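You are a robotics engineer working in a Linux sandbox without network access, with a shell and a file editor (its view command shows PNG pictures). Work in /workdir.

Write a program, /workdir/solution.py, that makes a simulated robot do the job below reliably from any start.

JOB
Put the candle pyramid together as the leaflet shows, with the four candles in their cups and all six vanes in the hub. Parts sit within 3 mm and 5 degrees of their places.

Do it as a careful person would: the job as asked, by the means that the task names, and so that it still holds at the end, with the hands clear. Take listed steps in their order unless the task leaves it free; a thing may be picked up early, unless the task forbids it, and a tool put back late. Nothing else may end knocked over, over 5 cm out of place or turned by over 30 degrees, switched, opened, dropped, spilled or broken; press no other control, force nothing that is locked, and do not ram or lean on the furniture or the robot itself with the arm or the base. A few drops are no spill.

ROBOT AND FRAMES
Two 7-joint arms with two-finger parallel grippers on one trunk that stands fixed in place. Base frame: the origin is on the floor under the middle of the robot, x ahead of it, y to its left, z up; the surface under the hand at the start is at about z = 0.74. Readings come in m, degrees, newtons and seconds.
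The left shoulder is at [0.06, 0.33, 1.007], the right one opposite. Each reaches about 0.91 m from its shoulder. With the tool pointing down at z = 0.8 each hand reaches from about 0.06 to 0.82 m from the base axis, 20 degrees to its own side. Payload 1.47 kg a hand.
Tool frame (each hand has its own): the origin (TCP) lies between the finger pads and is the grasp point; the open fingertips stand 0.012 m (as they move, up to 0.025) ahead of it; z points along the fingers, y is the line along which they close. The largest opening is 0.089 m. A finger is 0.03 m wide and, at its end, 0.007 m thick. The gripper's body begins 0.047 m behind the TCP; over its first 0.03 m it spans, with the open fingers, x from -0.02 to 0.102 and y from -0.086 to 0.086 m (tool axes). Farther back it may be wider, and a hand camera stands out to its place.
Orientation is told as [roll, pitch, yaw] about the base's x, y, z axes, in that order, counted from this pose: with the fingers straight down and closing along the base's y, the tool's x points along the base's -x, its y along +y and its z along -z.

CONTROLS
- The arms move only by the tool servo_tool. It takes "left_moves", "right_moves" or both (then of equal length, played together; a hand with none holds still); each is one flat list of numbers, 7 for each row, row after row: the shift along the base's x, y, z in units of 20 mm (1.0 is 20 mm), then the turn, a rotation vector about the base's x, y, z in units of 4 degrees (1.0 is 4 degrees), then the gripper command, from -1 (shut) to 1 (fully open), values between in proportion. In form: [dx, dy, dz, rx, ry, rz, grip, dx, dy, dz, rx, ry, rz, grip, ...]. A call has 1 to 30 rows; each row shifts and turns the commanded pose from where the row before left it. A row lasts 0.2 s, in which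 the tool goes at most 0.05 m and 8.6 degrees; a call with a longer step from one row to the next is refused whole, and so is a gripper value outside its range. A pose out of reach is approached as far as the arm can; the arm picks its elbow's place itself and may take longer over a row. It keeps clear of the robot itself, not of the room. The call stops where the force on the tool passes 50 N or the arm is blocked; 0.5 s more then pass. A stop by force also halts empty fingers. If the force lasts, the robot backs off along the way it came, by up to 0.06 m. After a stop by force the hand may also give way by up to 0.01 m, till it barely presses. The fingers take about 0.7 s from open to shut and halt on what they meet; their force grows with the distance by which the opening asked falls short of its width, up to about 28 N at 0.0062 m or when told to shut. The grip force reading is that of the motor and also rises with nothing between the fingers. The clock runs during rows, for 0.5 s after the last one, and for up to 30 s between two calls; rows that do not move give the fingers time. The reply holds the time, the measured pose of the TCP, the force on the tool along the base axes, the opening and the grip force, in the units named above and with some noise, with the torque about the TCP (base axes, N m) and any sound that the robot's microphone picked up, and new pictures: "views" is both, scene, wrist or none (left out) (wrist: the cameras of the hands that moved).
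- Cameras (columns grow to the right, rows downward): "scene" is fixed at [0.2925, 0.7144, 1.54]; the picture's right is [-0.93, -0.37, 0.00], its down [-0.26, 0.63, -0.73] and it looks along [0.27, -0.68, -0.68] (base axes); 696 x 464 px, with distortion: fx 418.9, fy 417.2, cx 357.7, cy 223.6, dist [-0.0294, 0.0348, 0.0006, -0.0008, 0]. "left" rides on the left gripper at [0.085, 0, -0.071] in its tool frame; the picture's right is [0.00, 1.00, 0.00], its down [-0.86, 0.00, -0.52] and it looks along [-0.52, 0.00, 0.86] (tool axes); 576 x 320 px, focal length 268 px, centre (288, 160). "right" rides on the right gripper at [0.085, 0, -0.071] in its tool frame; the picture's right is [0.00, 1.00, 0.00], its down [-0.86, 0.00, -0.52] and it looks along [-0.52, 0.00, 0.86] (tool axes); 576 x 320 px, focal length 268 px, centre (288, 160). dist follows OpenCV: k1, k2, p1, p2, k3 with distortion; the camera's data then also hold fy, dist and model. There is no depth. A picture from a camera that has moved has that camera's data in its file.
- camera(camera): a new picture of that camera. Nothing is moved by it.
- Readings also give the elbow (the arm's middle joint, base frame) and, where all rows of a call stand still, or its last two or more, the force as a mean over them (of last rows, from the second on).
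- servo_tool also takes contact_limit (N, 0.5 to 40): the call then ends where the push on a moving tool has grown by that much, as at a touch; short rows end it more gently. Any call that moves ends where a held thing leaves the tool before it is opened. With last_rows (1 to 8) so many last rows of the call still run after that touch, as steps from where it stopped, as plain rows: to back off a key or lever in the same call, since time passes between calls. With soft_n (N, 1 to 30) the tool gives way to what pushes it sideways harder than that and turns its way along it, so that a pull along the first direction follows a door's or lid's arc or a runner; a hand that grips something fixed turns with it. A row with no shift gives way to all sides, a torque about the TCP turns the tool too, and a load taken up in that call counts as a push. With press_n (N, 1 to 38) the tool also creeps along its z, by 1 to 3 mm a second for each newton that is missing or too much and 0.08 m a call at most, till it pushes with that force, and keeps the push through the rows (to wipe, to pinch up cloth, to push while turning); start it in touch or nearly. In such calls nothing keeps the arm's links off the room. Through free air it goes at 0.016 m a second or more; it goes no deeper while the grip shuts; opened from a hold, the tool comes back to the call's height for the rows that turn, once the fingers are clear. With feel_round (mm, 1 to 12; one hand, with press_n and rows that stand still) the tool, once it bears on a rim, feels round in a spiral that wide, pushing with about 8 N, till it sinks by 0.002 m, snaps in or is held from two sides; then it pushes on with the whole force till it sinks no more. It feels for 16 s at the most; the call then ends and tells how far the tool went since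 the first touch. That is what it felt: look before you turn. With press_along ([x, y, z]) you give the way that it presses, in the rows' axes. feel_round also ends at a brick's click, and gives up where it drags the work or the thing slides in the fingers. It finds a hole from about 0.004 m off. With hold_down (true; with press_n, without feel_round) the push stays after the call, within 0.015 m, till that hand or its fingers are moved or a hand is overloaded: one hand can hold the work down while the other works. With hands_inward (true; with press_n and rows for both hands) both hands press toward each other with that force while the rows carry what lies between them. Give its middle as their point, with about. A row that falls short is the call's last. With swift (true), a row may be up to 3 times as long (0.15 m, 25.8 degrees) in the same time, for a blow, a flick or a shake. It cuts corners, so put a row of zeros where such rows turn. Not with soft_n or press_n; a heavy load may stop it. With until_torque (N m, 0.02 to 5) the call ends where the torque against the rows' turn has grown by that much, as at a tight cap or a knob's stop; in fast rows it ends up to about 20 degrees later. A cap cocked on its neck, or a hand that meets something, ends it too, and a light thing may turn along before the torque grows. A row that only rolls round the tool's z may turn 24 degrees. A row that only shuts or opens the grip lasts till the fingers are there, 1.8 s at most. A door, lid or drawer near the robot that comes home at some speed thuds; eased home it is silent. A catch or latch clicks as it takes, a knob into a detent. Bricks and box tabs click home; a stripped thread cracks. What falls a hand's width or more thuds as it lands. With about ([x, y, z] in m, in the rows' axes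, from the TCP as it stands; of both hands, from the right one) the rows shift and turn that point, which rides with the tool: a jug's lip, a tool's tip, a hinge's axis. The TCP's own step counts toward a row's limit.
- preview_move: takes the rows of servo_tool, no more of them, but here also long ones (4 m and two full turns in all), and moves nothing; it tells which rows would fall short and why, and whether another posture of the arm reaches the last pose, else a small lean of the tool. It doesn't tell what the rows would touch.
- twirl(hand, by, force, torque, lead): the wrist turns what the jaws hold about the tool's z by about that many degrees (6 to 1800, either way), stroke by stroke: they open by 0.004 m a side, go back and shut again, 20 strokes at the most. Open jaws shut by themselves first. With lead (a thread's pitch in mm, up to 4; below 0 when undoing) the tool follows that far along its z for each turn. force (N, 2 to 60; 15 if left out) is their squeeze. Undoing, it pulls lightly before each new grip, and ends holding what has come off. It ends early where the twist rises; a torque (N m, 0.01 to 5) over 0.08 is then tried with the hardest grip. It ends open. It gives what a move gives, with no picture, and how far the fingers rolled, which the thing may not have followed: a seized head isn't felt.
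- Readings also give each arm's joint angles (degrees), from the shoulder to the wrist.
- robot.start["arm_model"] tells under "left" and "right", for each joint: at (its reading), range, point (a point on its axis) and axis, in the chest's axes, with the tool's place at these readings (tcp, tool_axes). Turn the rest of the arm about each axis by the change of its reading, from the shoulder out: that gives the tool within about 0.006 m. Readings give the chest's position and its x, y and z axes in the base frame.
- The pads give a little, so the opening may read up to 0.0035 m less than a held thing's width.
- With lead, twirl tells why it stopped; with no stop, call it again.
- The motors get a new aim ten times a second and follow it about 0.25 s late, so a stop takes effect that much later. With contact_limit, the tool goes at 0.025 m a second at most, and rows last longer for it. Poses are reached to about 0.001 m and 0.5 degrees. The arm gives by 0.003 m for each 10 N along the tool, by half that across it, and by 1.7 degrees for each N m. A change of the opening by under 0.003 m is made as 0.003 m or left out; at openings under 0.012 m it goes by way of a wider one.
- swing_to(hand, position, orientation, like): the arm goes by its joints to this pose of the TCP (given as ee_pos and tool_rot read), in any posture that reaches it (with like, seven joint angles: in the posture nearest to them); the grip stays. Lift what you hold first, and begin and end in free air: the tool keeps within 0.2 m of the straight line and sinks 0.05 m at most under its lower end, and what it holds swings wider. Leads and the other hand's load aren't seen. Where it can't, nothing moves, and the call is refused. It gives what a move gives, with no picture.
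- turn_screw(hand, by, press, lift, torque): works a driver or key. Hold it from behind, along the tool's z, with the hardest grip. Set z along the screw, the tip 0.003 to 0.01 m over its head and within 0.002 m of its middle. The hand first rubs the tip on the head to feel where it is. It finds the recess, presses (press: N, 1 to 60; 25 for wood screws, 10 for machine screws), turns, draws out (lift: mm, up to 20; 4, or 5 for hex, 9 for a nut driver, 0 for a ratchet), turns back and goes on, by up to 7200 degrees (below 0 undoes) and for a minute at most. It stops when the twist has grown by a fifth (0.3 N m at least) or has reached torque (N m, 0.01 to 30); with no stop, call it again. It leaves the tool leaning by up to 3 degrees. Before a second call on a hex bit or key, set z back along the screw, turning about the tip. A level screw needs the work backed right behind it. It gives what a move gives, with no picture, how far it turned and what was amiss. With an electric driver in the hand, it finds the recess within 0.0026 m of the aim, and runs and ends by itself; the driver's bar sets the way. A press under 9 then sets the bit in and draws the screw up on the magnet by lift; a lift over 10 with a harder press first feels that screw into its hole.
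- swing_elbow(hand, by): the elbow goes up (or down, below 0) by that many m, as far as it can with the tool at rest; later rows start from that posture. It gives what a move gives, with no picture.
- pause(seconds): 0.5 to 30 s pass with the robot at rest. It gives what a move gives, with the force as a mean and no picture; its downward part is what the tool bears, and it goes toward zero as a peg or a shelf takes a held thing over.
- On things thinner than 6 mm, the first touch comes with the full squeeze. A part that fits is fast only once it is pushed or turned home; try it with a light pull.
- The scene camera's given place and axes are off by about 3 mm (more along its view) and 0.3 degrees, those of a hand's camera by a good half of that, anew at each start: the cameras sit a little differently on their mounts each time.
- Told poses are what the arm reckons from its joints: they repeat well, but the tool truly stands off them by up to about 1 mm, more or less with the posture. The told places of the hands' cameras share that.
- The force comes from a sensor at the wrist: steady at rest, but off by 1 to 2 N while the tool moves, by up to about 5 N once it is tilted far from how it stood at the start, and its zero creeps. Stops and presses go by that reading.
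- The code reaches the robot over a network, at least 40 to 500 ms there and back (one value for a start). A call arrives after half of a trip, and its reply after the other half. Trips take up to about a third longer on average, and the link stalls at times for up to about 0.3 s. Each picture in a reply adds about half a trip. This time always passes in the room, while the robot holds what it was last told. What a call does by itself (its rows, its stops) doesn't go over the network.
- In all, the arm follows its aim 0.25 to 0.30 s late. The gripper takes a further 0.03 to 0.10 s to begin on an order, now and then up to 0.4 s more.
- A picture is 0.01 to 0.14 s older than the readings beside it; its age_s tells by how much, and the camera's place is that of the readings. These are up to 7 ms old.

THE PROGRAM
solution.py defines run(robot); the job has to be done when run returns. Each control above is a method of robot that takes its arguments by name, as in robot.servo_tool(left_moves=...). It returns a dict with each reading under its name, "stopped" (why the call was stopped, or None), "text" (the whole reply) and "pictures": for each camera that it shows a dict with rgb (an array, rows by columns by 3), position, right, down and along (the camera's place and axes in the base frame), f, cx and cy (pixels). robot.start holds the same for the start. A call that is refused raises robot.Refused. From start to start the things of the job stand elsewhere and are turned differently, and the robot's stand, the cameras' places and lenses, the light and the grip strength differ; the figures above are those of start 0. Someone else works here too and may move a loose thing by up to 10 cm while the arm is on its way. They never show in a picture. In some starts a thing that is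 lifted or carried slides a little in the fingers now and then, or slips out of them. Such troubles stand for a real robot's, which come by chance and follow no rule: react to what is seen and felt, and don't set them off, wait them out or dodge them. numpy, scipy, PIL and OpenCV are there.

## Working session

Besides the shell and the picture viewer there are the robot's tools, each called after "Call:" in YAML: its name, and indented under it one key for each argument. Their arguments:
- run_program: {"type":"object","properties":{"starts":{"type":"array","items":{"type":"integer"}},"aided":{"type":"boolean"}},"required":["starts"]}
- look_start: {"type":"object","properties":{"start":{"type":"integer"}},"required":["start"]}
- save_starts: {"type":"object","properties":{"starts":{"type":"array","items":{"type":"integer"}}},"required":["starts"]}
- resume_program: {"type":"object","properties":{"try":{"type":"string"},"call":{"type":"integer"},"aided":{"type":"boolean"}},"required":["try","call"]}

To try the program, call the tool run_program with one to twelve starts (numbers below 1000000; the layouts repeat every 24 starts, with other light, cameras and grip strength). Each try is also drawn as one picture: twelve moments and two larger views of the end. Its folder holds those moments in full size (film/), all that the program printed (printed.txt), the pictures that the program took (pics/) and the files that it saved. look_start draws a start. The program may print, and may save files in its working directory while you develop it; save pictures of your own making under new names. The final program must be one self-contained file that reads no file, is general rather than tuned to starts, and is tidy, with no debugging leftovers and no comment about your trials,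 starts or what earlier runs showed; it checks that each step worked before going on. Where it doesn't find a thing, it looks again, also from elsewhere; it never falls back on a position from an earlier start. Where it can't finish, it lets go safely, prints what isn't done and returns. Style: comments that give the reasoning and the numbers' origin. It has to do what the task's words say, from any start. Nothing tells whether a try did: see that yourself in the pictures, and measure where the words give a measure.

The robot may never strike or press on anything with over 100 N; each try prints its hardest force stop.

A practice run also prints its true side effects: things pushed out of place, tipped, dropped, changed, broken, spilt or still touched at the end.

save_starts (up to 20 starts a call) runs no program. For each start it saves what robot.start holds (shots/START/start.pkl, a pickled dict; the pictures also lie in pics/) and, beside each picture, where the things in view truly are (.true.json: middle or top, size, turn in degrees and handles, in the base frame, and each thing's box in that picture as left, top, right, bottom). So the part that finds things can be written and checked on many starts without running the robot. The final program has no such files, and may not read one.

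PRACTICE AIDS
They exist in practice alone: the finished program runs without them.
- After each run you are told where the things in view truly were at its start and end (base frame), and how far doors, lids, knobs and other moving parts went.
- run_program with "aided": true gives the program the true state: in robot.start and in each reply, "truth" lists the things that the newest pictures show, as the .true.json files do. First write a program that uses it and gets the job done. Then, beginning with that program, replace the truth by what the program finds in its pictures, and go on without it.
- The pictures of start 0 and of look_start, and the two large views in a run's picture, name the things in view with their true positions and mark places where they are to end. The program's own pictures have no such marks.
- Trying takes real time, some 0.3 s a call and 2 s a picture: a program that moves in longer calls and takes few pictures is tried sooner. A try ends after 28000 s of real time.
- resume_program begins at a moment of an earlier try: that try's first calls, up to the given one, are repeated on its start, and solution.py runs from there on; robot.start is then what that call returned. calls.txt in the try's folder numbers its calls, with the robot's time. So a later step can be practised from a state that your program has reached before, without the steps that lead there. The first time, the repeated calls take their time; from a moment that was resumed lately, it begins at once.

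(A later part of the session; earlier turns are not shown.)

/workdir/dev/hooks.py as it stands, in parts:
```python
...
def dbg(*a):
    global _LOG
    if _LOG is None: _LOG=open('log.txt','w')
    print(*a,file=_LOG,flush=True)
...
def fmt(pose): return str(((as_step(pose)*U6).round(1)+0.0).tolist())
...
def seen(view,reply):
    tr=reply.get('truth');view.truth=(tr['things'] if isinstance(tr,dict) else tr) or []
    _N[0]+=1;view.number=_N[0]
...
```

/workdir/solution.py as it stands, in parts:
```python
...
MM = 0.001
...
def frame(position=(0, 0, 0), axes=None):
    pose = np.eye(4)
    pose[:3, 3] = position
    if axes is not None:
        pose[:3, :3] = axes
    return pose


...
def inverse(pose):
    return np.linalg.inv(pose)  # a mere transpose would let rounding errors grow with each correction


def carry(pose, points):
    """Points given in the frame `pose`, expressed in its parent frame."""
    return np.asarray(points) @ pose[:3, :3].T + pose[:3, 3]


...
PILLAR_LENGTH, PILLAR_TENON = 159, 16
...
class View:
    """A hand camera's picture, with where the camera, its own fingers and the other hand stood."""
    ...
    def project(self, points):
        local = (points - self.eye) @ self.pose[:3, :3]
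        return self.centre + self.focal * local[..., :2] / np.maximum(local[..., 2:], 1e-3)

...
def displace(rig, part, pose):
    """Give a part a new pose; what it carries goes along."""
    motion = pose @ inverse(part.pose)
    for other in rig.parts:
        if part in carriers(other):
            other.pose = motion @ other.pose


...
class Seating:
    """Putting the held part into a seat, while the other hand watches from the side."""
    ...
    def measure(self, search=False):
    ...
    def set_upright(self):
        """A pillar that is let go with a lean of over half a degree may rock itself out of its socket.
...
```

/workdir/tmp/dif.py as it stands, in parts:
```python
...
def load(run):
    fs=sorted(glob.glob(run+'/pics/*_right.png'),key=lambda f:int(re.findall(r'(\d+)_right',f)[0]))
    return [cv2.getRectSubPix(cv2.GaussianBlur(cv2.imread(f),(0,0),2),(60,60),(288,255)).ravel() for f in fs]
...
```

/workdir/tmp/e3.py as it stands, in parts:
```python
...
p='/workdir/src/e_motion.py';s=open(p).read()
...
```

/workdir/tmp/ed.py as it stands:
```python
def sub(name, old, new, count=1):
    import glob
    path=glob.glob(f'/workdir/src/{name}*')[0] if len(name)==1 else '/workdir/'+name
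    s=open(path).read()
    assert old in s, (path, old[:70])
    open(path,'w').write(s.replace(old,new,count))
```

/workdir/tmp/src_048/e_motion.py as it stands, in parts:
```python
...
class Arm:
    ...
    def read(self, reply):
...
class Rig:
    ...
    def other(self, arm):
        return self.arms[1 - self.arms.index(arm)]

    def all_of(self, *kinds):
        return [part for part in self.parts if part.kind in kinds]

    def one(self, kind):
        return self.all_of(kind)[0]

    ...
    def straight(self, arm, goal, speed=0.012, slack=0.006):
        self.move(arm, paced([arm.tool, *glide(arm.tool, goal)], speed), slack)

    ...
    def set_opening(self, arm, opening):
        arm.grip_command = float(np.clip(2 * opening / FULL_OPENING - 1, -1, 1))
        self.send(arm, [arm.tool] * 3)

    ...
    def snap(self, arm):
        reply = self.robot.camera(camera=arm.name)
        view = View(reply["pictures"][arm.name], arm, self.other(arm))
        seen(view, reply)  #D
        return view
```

```bash
cd /workdir && python3 - <<'E'
import sys; sys.path.insert(0,'tmp')
from ed import sub
sub('e','''        view = View(reply["pictures"][arm.name], arm, self.other(arm))
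        seen(view, reply)  #D
        return view
''','''        view = View(reply["pictures"][arm.name], arm, self.other(arm))  #D
        seen(view, reply)  #D
        return view  #D
        return View(reply["pictures"][arm.name], arm, self.other(arm))
''')
sub('h','''    def put_in(self):
''','''    def rocks(self):
        """Whether the pillar's head moves from picture to picture. A correlation is blind to changes
        of exposure; it stays over 0.9 for a tremble of a pixel, and falls to about 0.5 for a sway of a degree."""
        head = carry(self.part.pose, (0, 0, (PILLAR_LENGTH - PILLAR_TENON) * MM))
        views = [self.rig.snap(self.arm) for _ in range(3)]
        patches = [cv2.getRectSubPix(cv2.GaussianBlur(view.rgb, (0, 0), 2), (60, 60), view.project(head).tolist()).ravel()
                   for view in views]
        dbg("   ROCKS %.3f" % np.corrcoef(patches).min(), views[0].project(head).round())  #D
        return np.corrcoef(patches).min() < 0.85

    def bring_to_rest(self):
        """Watch the pillar while the open fingers are still round it, and take it again if it rocks."""
        for _ in range(4):
            self.set_upright()
            self.arm.held = None
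            self.rig.set_opening(self.arm, self.arm.grip.release)
            if not self.rocks():
                break
            self.rig.set_opening(self.arm, 0)
            self.arm.held = self.part
            self.measure()

    def put_in(self):
''')
sub('h','''                if self.part.kind == "pillar":
                    self.set_upright()
''','''                if self.part.kind == "pillar":
                    self.bring_to_rest()
''')
E
cat > dev/creep.py <<'E'
class _Done(Exception): pass
_cp=checkpoint;_run=run;_rocks=Seating.rocks;_rnd=np.random.default_rng(int(_time.time()*1000)%100000)
def _fake(self):
    real=_rocks(self)
    self.n=getattr(self,'n',0)+1
    if real or self.n>2: return real
    a=_rnd.uniform(0,6.28); d=frame(np.array([np.cos(a),np.sin(a),0])*0.006)
    dbg("   CREEP",fmt(inverse(self.arm.tool)@d@self.arm.tool))
    self.rig.straight(self.arm,d@self.arm.tool)
    base=self.rig.one('base'); displace(self.rig,base,d@base.pose); self.part.pose=d@self.part.pose
    return True
Seating.rocks=_fake
def checkpoint(rig):
    _cp(rig)
    if any(p.seat for p in rig.all_of('bar')): raise _Done()
def run(robot):
    try: _run(robot)
    except _Done: pass
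E
grep -n "def read" -A14 src/e_motion.py; grep -n "^def displace" -A8 src/*.py; grep -n "\.rgb" src/*.py | head; python3 build.py dev/creep.py && python3 -c "import ast;ast.parse(open('solution.py').read())"; python3 -c "
import pickle,glob
s=pickle.load(open(glob.glob('shots/*/start.pkl')[0],'rb')); a=s['pictures']['left']['rgb']; print(type(a),a.dtype,a.flags['C_CONTIGUOUS'])"
```

```text
44:    def read(self, reply):
45-        angles = reply[f"{self.name}_tool_rot"]
46-        self.tool = frame(reply[f"{self.name}_ee_pos"],
47-                          Rotation.from_euler("xyz", angles, degrees=True).as_matrix() @ READING_ZERO)
48-        self.opening = reply[f"{self.name}_gripper_width"]
49-        self.force = np.array(reply[f"{self.name}_wrist_force"])
50-        self.joints = reply[f"{self.name}_joint angles"]
51-        self.elbow = np.array(reply[f"{self.name}_elbow"])
52-        if self.held:
53-            self.held.pose = self.tool @ self.hold
54-
55-    @property
56-    def grip_now(self):
57-        """The grip as it has turned out."""
58-        return replace(self.grip, tool=inverse(self.hold))
src/g_look.py:31:def displace(rig, part, pose):
src/g_look.py-32-    """Give a part a new pose; what it carries goes along."""
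src/g_look.py-33-    motion = pose @ inverse(part.pose)
src/g_look.py-34-    for other in rig.parts:
src/g_look.py-35-        if part in carriers(other):
src/g_look.py-36-            other.pose = motion @ other.pose
src/g_look.py-37-
src/g_look.py-38-
src/g_look.py-39-def forget(rig, part):
src/c_vision.py:23:        self.rgb = np.asarray(picture["rgb"])
src/c_vision.py:24:        self.size = np.array(self.rgb.shape[1::-1])
src/c_vision.py:67:        mask = np.zeros(self.rgb.shape[:2], np.uint8)
src/c_vision.py:79:        logs = np.log(cv2.GaussianBlur(np.float32(self.rgb), (0, 0), 0.7) + 6)
src/c_vision.py:102:        profile = sum(sampled(self.rgb, aside) for aside in (-1, 0, 1)) / 3  # averaging along the edge calms the grain
src/d_search.py:333:        specks = ndimage.maximum_filter(ndimage.white_tophat(np.float32(view.rgb[..., 2]), 5), 3)
src/h_work.py:267:        patches = [cv2.getRectSubPix(cv2.GaussianBlur(view.rgb, (0, 0), 2), (60, 60), view.project(head).tolist()).ravel()
<class 'numpy.ndarray'> uint8 True
```

Call:
run_program:
  starts: [8100,8105,8110,8115]
  aided: true

```text
start 8100: the program ran to its end; ended at 639 s after 383 calls; force stops 0; side effects: none; picture: runs/054_start8100/film.png
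truly, at the start (base frame, m): pyramid base middle [0.544, -0.011, 0.764], turned -93.0 degrees; turntable middle [0.672, -0.221, 0.854], turned -80.0 degrees; wooden fir tree middle [0.571, -0.343, 0.777], turned 92.0 degrees; pillar middle [0.676, -0.36, 0.825], turned -62.0 degrees; pillar middle [0.7, -0.404, 0.825], turned -62.0 degrees; bridge bar middle [0.379, 0.278, 0.747], turned 141.0 degrees; candle middle [0.448, -0.167, 0.781], turned -125.0 degrees; candle middle [0.486, -0.193, 0.781], turned -125.0 degrees; candle middle [0.422, -0.204, 0.781], turned -125.0 degrees; candle middle [0.46, -0.231, 0.781], turned -125.0 degrees; vane hub middle [0.567, 0.176, 0.765], turned -83.0 degrees; vane middle [0.848, 0.527, 0.753], turned 12.0 degrees; vane middle [0.525, 0.497, 0.753], turned 91.0 degrees; vane middle [0.578, 0.366, 0.753], turned 69.0 degrees; vane middle [0.723, 0.269, 0.763], turned 0.0 degrees; vane middle [0.736, -0.085, 0.753], turned -120.0 degrees
truly, at the end (base frame, m): pyramid base middle [0.543, -0.012, 0.764], turned -93.0 degrees; turntable middle [0.543, -0.012, 0.872], turned 172.0 degrees; wooden fir tree middle [0.544, -0.011, 0.855], turned 14.0 degrees; pillar middle [0.539, -0.09, 0.844], turned 87.0 degrees; pillar middle [0.547, 0.066, 0.845], turned -18.0 degrees; bridge bar middle [0.542, -0.012, 0.914], turned -93.0 degrees; candle middle [0.448, -0.167, 0.781], turned -125.0 degrees; candle middle [0.486, -0.193, 0.781], turned -125.0 degrees; candle middle [0.422, -0.204, 0.781], turned -125.0 degrees; candle middle [0.46, -0.231, 0.781], turned -125.0 degrees; vane hub middle [0.567, 0.176, 0.765], turned -83.0 degrees; vane middle [0.848, 0.527, 0.753], turned 12.0 degrees; vane middle [0.525, 0.497, 0.753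], turned 91.0 degrees; vane middle [0.578, 0.366, 0.753], turned 69.0 degrees; vane middle [0.723, 0.269, 0.763], turned 0.0 degrees; vane middle [0.389, 0.081, 0.753], turned -90.0 degrees
Setback: the vane has rolled over where it was laid down.
Not done; still to be put in: 4 x candle, 1 x hub, 6 x vane.

start 8105: the program ran to its end; ended at 568 s after 376 calls; force stops 0; side effects: none; picture: runs/054_start8105/film.png
truly, at the start (base frame, m): pyramid base middle [0.654, -0.006, 0.764], turned -90.0 degrees; turntable middle [0.717, -0.192, 0.854], turned -91.0 degrees; wooden fir tree middle [0.389, -0.105, 0.777], turned 160.0 degrees; pillar middle [0.806, -0.308, 0.825], turned -102.0 degrees; pillar middle [0.795, -0.357, 0.825], turned -102.0 degrees; bridge bar middle [0.368, 0.16, 0.747], turned -145.0 degrees; candle middle [0.55, -0.297, 0.781], turned -86.0 degrees; candle middle [0.596, -0.294, 0.781], turned -86.0 degrees; candle middle [0.554, -0.343, 0.781], turned -86.0 degrees; candle middle [0.599, -0.34, 0.781], turned -86.0 degrees; vane hub middle [0.634, 0.199, 0.765], turned -93.0 degrees; vane middle [0.748, 0.531, 0.753], turned 94.0 degrees; vane middle [0.773, 0.373, 0.763], turned 0.0 degrees; vane middle [0.444, 0.339, 0.753], turned 78.0 degrees; vane middle [0.773, 0.269, 0.763], turned 0.0 degrees; vane middle [0.773, 0.217, 0.763], turned 0.0 degrees
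truly, at the end (base frame, m): pyramid base middle [0.657, -0.006, 0.764], turned -88.0 degrees; turntable middle [0.657, -0.007, 0.872], turned 20.0 degrees; wooden fir tree middle [0.657, -0.008, 0.855], turned 68.0 degrees; pillar middle [0.66, -0.084, 0.844], turned 15.0 degrees; pillar middle [0.655, 0.072, 0.844], turned -160.0 degrees; bridge bar middle [0.657, -0.007, 0.914], turned -88.0 degrees; candle middle [0.55, -0.297, 0.781], turned -86.0 degrees; candle middle [0.596, -0.294, 0.781], turned -86.0 degrees; candle middle [0.554, -0.343, 0.781], turned -86.0 degrees; candle middle [0.599, -0.34, 0.781], turned -86.0 degrees; vane middle [0.773, 0.217, 0.763], turned 0.0 degrees
Setback: the tree has slipped out of the left hand.
Not done; still to be put in: 4 x candle, 1 x hub, 6 x vane.

start 8110: the program ran to its end; ended at 597 s after 371 calls; force stops 0; side effects: none; picture: runs/054_start8110/film.png
truly, at the start (base frame, m): pyramid base middle [0.572, -0.11, 0.764], turned -99.0 degrees; turntable middle [0.846, -0.265, 0.848], turned -71.0 degrees; wooden fir tree middle [0.321, -0.208, 0.777], turned -60.0 degrees; pillar middle [0.75, -0.453, 0.825], turned -99.0 degrees; pillar middle [0.743, -0.503, 0.825], turned -99.0 degrees; bridge bar middle [0.561, 0.261, 0.747], turned 73.0 degrees; candle middle [0.587, -0.405, 0.781], turned -108.0 degrees; candle middle [0.63, -0.419, 0.781], turned -108.0 degrees; candle middle [0.572, -0.449, 0.781], turned -108.0 degrees; candle middle [0.616, -0.463, 0.781], turned -108.0 degrees; vane hub middle [0.566, 0.094, 0.765], turned -94.0 degrees; vane middle [0.713, 0.32, 0.763], turned 2.0 degrees; vane middle [0.399, 0.195, 0.753], turned 174.0 degrees; vane middle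 [0.716, 0.216, 0.763], turned 2.0 degrees; vane middle [0.692, 0.433, 0.753], turned 84.0 degrees; vane middle [0.719, 0.112, 0.763], turned 2.0 degrees
truly, at the end (base frame, m): pyramid base middle [0.573, -0.112, 0.764], turned -98.0 degrees; turntable middle [0.574, -0.112, 0.872], turned 17.0 degrees; wooden fir tree middle [0.573, -0.112, 0.855], turned -4.0 degrees; pillar middle [0.563, -0.189, 0.844], turned 35.0 degrees; pillar middle [0.584, -0.035, 0.844], turned -79.0 degrees; bridge bar middle [0.573, -0.111, 0.914], turned 82.0 degrees; candle middle [0.587, -0.405, 0.781], turned -108.0 degrees; candle middle [0.63, -0.419, 0.781], turned -108.0 degrees; candle middle [0.572, -0.449, 0.781], turned -108.0 degrees; candle middle [0.616, -0.463, 0.781], turned -108.0 degrees; vane hub middle [0.566, 0.094, 0.765], turned -94.0 degrees; vane middle [0.713, 0.32, 0.763], turned 1.0 degrees; vane middle [0.399, 0.195, 0.753], turned 174.0 degrees; vane middle [0.715, 0.216, 0.763], turned 1.0 degrees; vane middle [0.692, 0.433, 0.753], turned 84.0 degrees; vane middle [0.718, 0.112, 0.763], turned 1.0 degrees
Setback: the vane has rolled over where it was laid down.
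Not done; still to be put in: 4 x candle, 1 x hub, 6 x vane.

start 8115: the program ran to its end; ended at 523 s after 295 calls; force stops 0; side effects: none; picture: runs/054_start8115/film.png
truly, at the start (base frame, m): pyramid base middle [0.448, -0.117, 0.764], turned 41.0 degrees; turntable middle [0.84, -0.173, 0.848], turned -115.0 degrees; wooden fir tree middle [0.482, -0.476, 0.777], turned 76.0 degrees; pillar middle [0.695, -0.382, 0.825], turned -111.0 degrees; pillar middle [0.677, -0.429, 0.825], turned -111.0 degrees; bridge bar middle [0.46, 0.18, 0.747], turned -75.0 degrees; candle middle [0.54, -0.34, 0.781], turned -100.0 degrees; candle middle [0.585, -0.347, 0.781], turned -100.0 degrees; candle middle [0.532, -0.385, 0.781], turned -100.0 degrees; candle middle [0.577, -0.393, 0.781], turned -100.0 degrees; vane hub middle [0.571, 0.207, 0.765], turned -74.0 degrees; vane middle [0.669, 0.409, 0.753], turned 22.0 degrees; vane middle [0.718, 0.317, 0.763], turned -2.0 degrees; vane middle [0.717, 0.265, 0.763], turned -2.0 degrees; vane middle [0.715, 0.213, 0.763], turned -2.0 degrees; vane middle [0.437, 0.344, 0.753], turned 180.0 degrees
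truly, at the end (base frame, m): pyramid base middle [0.449, -0.114, 0.764], turned 43.0 degrees; turntable middle [0.449, -0.114, 0.872], turned -27.0 degrees; wooden fir tree middle [0.448, -0.113, 0.855], turned 6.0 degrees; pillar middle [0.506, -0.06, 0.844], turned 10.0 degrees; pillar middle [0.392, -0.167, 0.844], turned -91.0 degrees; bridge bar middle [0.448, -0.114, 0.914], turned -137.0 degrees; candle middle [0.54, -0.34, 0.781], turned -100.0 degrees; candle middle [0.585, -0.347, 0.781], turned -100.0 degrees; candle middle [0.532, -0.385, 0.781], turned -100.0 degrees; candle middle [0.577, -0.393, 0.781], turned -100.0 degrees; vane middle [0.718, 0.317, 0.763], turned -2.0 degrees; vane middle [0.717, 0.265, 0.763], turned -2.0 degrees; vane middle [0.715, 0.213, 0.763], turned -2.0 degrees; vane middle [0.712, 0.109, 0.763], turned -2.0 degrees
Not done; still to be put in: 4 x candle, 1 x hub, 6 x vane.
```

```bash
cd /workdir && for r in runs/054_*; do echo == $r; grep "ROCKS\|CREEP\|upright\|CHECKPOINT" $r/log.txt | cut -c1-110; done
```

```text
== runs/054_start8100
CHECKPOINT 1 seated 0 t 4.3 cpu 1 rss 87
CHECKPOINT 2 seated 0 t 126.8 cpu 36 rss 207
CHECKPOINT 3 seated 0 t 238.1 cpu 68 rss 207
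CHECKPOINT 4 seated 1 t 298.4 cpu 71 rss 207
CHECKPOINT 5 seated 2 t 372.6 cpu 74 rss 207
   ROCKS 0.999 [291. 249.]
   CREEP [5.8, 0.3, -1.6, 0.0, 0.0, 0.0]
   upright [0.3, -0.1, -1.2, 0.0, -0.2, 0.2] F [-0.5  0.3 -0.7]
   upright [0.2, 0.1, -0.7, 0.1, 0.3, 0.1] F [-0.1  0.2 -0.7]
   upright [-0.3, 0.3, -0.7, -0.2, 0.2, 0.0] F [ 0.   0.6 -0.8]
   ROCKS 0.988 [291. 256.]
   CREEP [4.7, 3.6, -1.2, 0.0, 0.0, 0.0]
   upright [-0.1, 0.4, -0.4, 0.1, -0.2, 0.1] F [ 1.   0.4 -1.1]
   upright [-0.1, 0.4, -0.4, 0.2, -0.1, 0.1] F [ 1.   0.4 -1. ]
   upright [-0.3, 0.1, -0.5, -0.1, 0.2, 0.0] F [ 1.   0.6 -0.9]
   ROCKS 0.999 [291. 262.]
CHECKPOINT 6 seated 3 t 465.8 cpu 80 rss 207
   upright [-0.2, -0.3, -1.1, -0.1, 0.2, 0.3] F [-0.4  1.  -0.8]
   ROCKS 1.000 [290. 252.]
   CREEP [3.7, -4.7, -1.0, 0.0, 0.0, 0.0]
   upright [-0.2, -0.4, -0.4, -0.3, 0.2, 0.0] F [ 0.1  1.7 -0.8]
   upright [-0.3, -0.4, -0.4, -0.1, 0.2, -0.1] F [ 0.   2.4 -0.8]
   ROCKS 0.997 [291. 258.]
   CREEP [4.9, -3.3, -1.2, 0.0, 0.0, 0.0]
   upright [-0.3, -0.5, -0.5, 0.0, 0.0, -0.2] F [ 0.1  1.9 -0.5]
   ROCKS 1.000 [289. 262.]
CHECKPOINT 7 seated 4 t 553.7 cpu 85 rss 207
CHECKPOINT 8 seated 5 t 623.5 cpu 88 rss 207
== runs/054_start8105
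CHECKPOINT 1 seated 0 t 3.5 cpu 1 rss 88
CHECKPOINT 2 seated 0 t 56.5 cpu 40 rss 195
CHECKPOINT 3 seated 1 t 149.1 cpu 49 rss 195
CHECKPOINT 4 seated 1 t 173.6 cpu 51 rss 195
CHECKPOINT 5 seated 2 t 283.4 cpu 58 rss 195
   upright [0.5, 0.0, -0.3, 0.3, 0.2, 0.2] F [-0.5 -0.1  0.2]
   upright [0.5, 0.0, -0.3, 0.3, 0.3, 0.2] F [-0.4  0.1  0.1]
   upright [0.2, 0.0, 0.1, -0.6, -0.3, 0.2] F [0.1 0.5 0. ]
   ROCKS 0.999 [287. 241.]
   CREEP [-1.2, 5.8, 1.1, 0.0, 0.0, 0.0]
   upright [0.4, 0.7, -1.0, 0.0, -0.3, 0.2] F [-0.4 -2.9  0.2]
   upright [0.4, 0.7, -0.9, 0.1, -0.3, 0.2] F [-0.4 -2.9  0.1]
   upright [0.8, 0.4, -0.9, -0.2, -0.7, 0.2] F [-1.2 -3.   0.2]
   ROCKS 1.000 [284. 240.]
   CREEP [-3.6, -3.3, 3.5, 0.0, 0.0, 0.0]
   upright [0.8, 0.5, -1.0, -0.1, -0.4, 0.0] F [-0.8 -0.9  0. ]
   upright [0.7, 0.4, -1.1, 0.1, 0.4, -0.1] F [-1.  -1.5  0.2]
   upright [0.9, 0.6, -1.2, -0.2, -0.2, -0.1] F [-0.8 -1.2  0. ]
   ROCKS 0.995 [287. 239.]
CHECKPOINT 6 seated 3 t 399.9 cpu 88 rss 195
   upright [0.1, -0.1, -0.4, 0.2, 0.0, 0.1] F [-0.2  0.   0.2]
   ROCKS 0.990 [286. 243.]
   CREEP [-3.9, -2.5, 3.8, 0.0, 0.0, 0.0]
   upright [-0.4, -0.2, -1.3, -0.2, 0.1, -0.1] F [-1.8  1.   0.3]
   ROCKS 0.999 [286. 241.]
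   CREEP [-0.7, -5.9, 0.8, 0.0, 0.0, 0.0]
   upright [-0.3, -0.2, -1.1, 0.1, 0.9, -1.7] F [-2.3  0.6  0.1]
   upright [-0.3, -0.2, -1.2, 0.3, 0.3, -1.9] F [-2.9  0.1  0.7]
   upright [-0.6, -0.2, -0.6, 0.0, 0.4, -2.4] F [-2.4 -0.1  0.9]
   ROCKS 0.997 [288. 243.]
CHECKPOINT 7 seated 4 t 485.0 cpu 93 rss 195
CHECKPOINT 8 seated 5 t 551.5 cpu 96 rss 195
== runs/054_start8110
CHECKPOINT 1 seated 0 t 3.7 cpu 1 rss 87
CHECKPOINT 2 seated 0 t 123.9 cpu 30 rss 194
CHECKPOINT 3 seated 0 t 175.1 cpu 43 rss 194
CHECKPOINT 4 seated 1 t 251.4 cpu 46 rss 194
CHECKPOINT 5 seated 2 t 318.0 cpu 50 rss 194
   upright [-0.2, 0.4, -0.3, 0.2, 0.3, 0.1] F [ 0.5 -0.6 -1.1]
   upright [-0.1, 0.3, 0.1, 0.1, 0.2, 0.1] F [ 0.4 -0.6 -1.2]
   upright [0.1, 0.3, 0.1, -0.1, -0.2, 0.1] F [ 0.5 -0.7 -0.9]
   ROCKS 1.000 [286. 251.]
   CREEP [0.0, -6.0, 0.0, 0.0, 0.0, 0.0]
   upright [-0.4, 0.2, -0.6, 0.6, 0.4, -0.8] F [-0.6 -0.1 -0.6]
   upright [-0.3, 0.2, -0.7, 0.2, 0.2, -0.8] F [-0.6  0.3 -0.3]
   upright [-0.3, 0.2, -0.7, -0.1, 0.1, -0.8] F [-0.6  0.2 -0.5]
   ROCKS 0.999 [287. 248.]
   CREEP [-2.8, 5.1, 1.5, 0.0, 0.0, 0.0]
   upright [0.0, 0.2, -1.0, -0.1, 0.1, -0.7] F [ 0.2 -0.2 -0.3]
   ROCKS 1.000 [287. 245.]
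CHECKPOINT 6 seated 3 t 419.9 cpu 56 rss 194
   upright [0.1, -0.3, -1.1, -0.2, 0.0, 0.1] F [ 0.4 -1.   0.2]
   ROCKS 1.000 [286. 250.]
   CREEP [-4.8, -2.3, 2.7, 0.0, 0.0, 0.0]
   upright [-0.5, -0.2, -0.9, -0.7, 0.6, 0.0] F [0.3 0.1 0. ]
   upright [-0.4, 0.2, -1.0, 0.6, -0.2, 0.0] F [0.3 0.1 0.1]
   upright [-0.5, -0.1, -1.1, -0.1, -0.1, -0.1] F [ 0.4 -0.2  0. ]
   ROCKS 1.000 [285. 245.]
   CREEP [5.0, -2.0, -2.7, 0.0, 0.0, 0.0]
   upright [-0.3, 0.1, -0.9, 0.0, -0.1, -0.2] F [1.1 1.  0.3]
   ROCKS 0.998 [285. 249.]
CHECKPOINT 7 seated 4 t 517.3 cpu 65 rss 194
CHECKPOINT 8 seated 5 t 580.4 cpu 69 rss 194
== runs/054_start8115
CHECKPOINT 1 seated 0 t 3.8 cpu 1 rss 88
CHECKPOINT 2 seated 0 t 67.0 cpu 30 rss 204
CHECKPOINT 3 seated 1 t 161.4 cpu 34 rss 204
CHECKPOINT 4 seated 2 t 239.3 cpu 37 rss 204
   upright [0.4, 0.0, 0.3, -0.1, -0.2, 0.2] F [ 0.1 -0.7 -0.7]
   ROCKS 0.999 [286. 251.]
   CREEP [5.7, -0.9, -1.6, 0.0, 0.0, 0.0]
   upright [-0.1, 0.3, -0.6, 0.1, 0.0, 0.2] F [ 0.2 -0.3 -0.3]
   ROCKS 0.995 [286. 256.]
   CREEP [-5.5, -1.9, 1.6, 0.0, 0.0, 0.0]
   upright [-0.4, -0.1, -0.7, -0.2, 0.3, 0.1] F [-0.6  0.2 -0.1]
   upright [-0.4, -0.1, -0.7, 0.0, 0.1, 0.1] F [-1.2 -0.4  0.3]
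   ROCKS 0.997 [285. 250.]
CHECKPOINT 5 seated 3 t 338.6 cpu 43 rss 204
   upright [0.4, 0.2, 0.0, 0.1, 0.1, 0.0] F [ 0.9  0.5 -0.2]
   ROCKS 0.999 [286. 248.]
   CREEP [-2.9, -5.2, 0.8, 0.0, 0.0, 0.0]
   upright [-0.1, -0.5, -0.9, -0.4, -0.7, -0.4] F [ 0.3 -1.4 -0.2]
   upright [-0.3, -0.4, -0.7, 0.0, 0.5, -0.5] F [ 0.2 -2.4  0.5]
   upright [-0.2, -0.4, -0.5, 0.0, -0.1, -0.5] F [ 0.7 -1.8 -0.2]
   ROCKS 0.999 [285. 244.]
   CREEP [-0.7, -6.0, 0.3, 0.0, 0.0, 0.0]
   upright [-0.1, -0.6, -1.0, -0.1, -0.4, -1.8] F [ 0.8 -2.6 -0.1]
   upright [-0.1, -0.6, -1.0, -0.3, 0.0, -2.0] F [ 0.9 -2.8  0.3]
   upright [-0.1, -0.5, -1.0, -0.1, 0.1, -2.0] F [ 0.7 -2.7  0.3]
   ROCKS 0.999 [287. 242.]
CHECKPOINT 6 seated 4 t 449.4 cpu 61 rss 204
CHECKPOINT 7 seated 5 t 511.7 cpu 65 rss 204
```

```bash
cd /workdir && python3 build.py --final && grep -n "dbg\|#D\|checkpoint\|truth\|open(\|imwrite\|pickle" solution.py; diff tmp/final_048.py solution.py; cp solution.py tmp/final_055.py; rm -rf tmp/src_055; cp -r src tmp/src_055
```

```text
1458,1459c1458
<         view = View(reply["pictures"][arm.name], arm, self.other(arm))
<         return view
---
>         return View(reply["pictures"][arm.name], arm, self.other(arm))
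2321a2321,2341
>     def rocks(self):
>         """Whether the pillar's head moves from picture to picture. A correlation is blind to changes
>         of exposure; it stays over 0.9 for a tremble of a pixel, and falls to about 0.5 for a sway of a degree."""
>         head = carry(self.part.pose, (0, 0, (PILLAR_LENGTH - PILLAR_TENON) * MM))
>         views = [self.rig.snap(self.arm) for _ in range(3)]
>         patches = [cv2.getRectSubPix(cv2.GaussianBlur(view.rgb, (0, 0), 2), (60, 60), view.project(head).tolist()).ravel()
>                    for view in views]
>         return np.corrcoef(patches).min() < 0.85
> 
>     def bring_to_rest(self):
>         """Watch the pillar while the open fingers are still round it, and take it again if it rocks."""
>         for _ in range(4):
>             self.set_upright()
>             self.arm.held = None
>             self.rig.set_opening(self.arm, self.arm.grip.release)
>             if not self.rocks():
>                 break
>             self.rig.set_opening(self.arm, 0)
>             self.arm.held = self.part
>             self.measure()
> 
2333c2353
<                     self.set_upright()
---
>                     self.bring_to_rest()
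```

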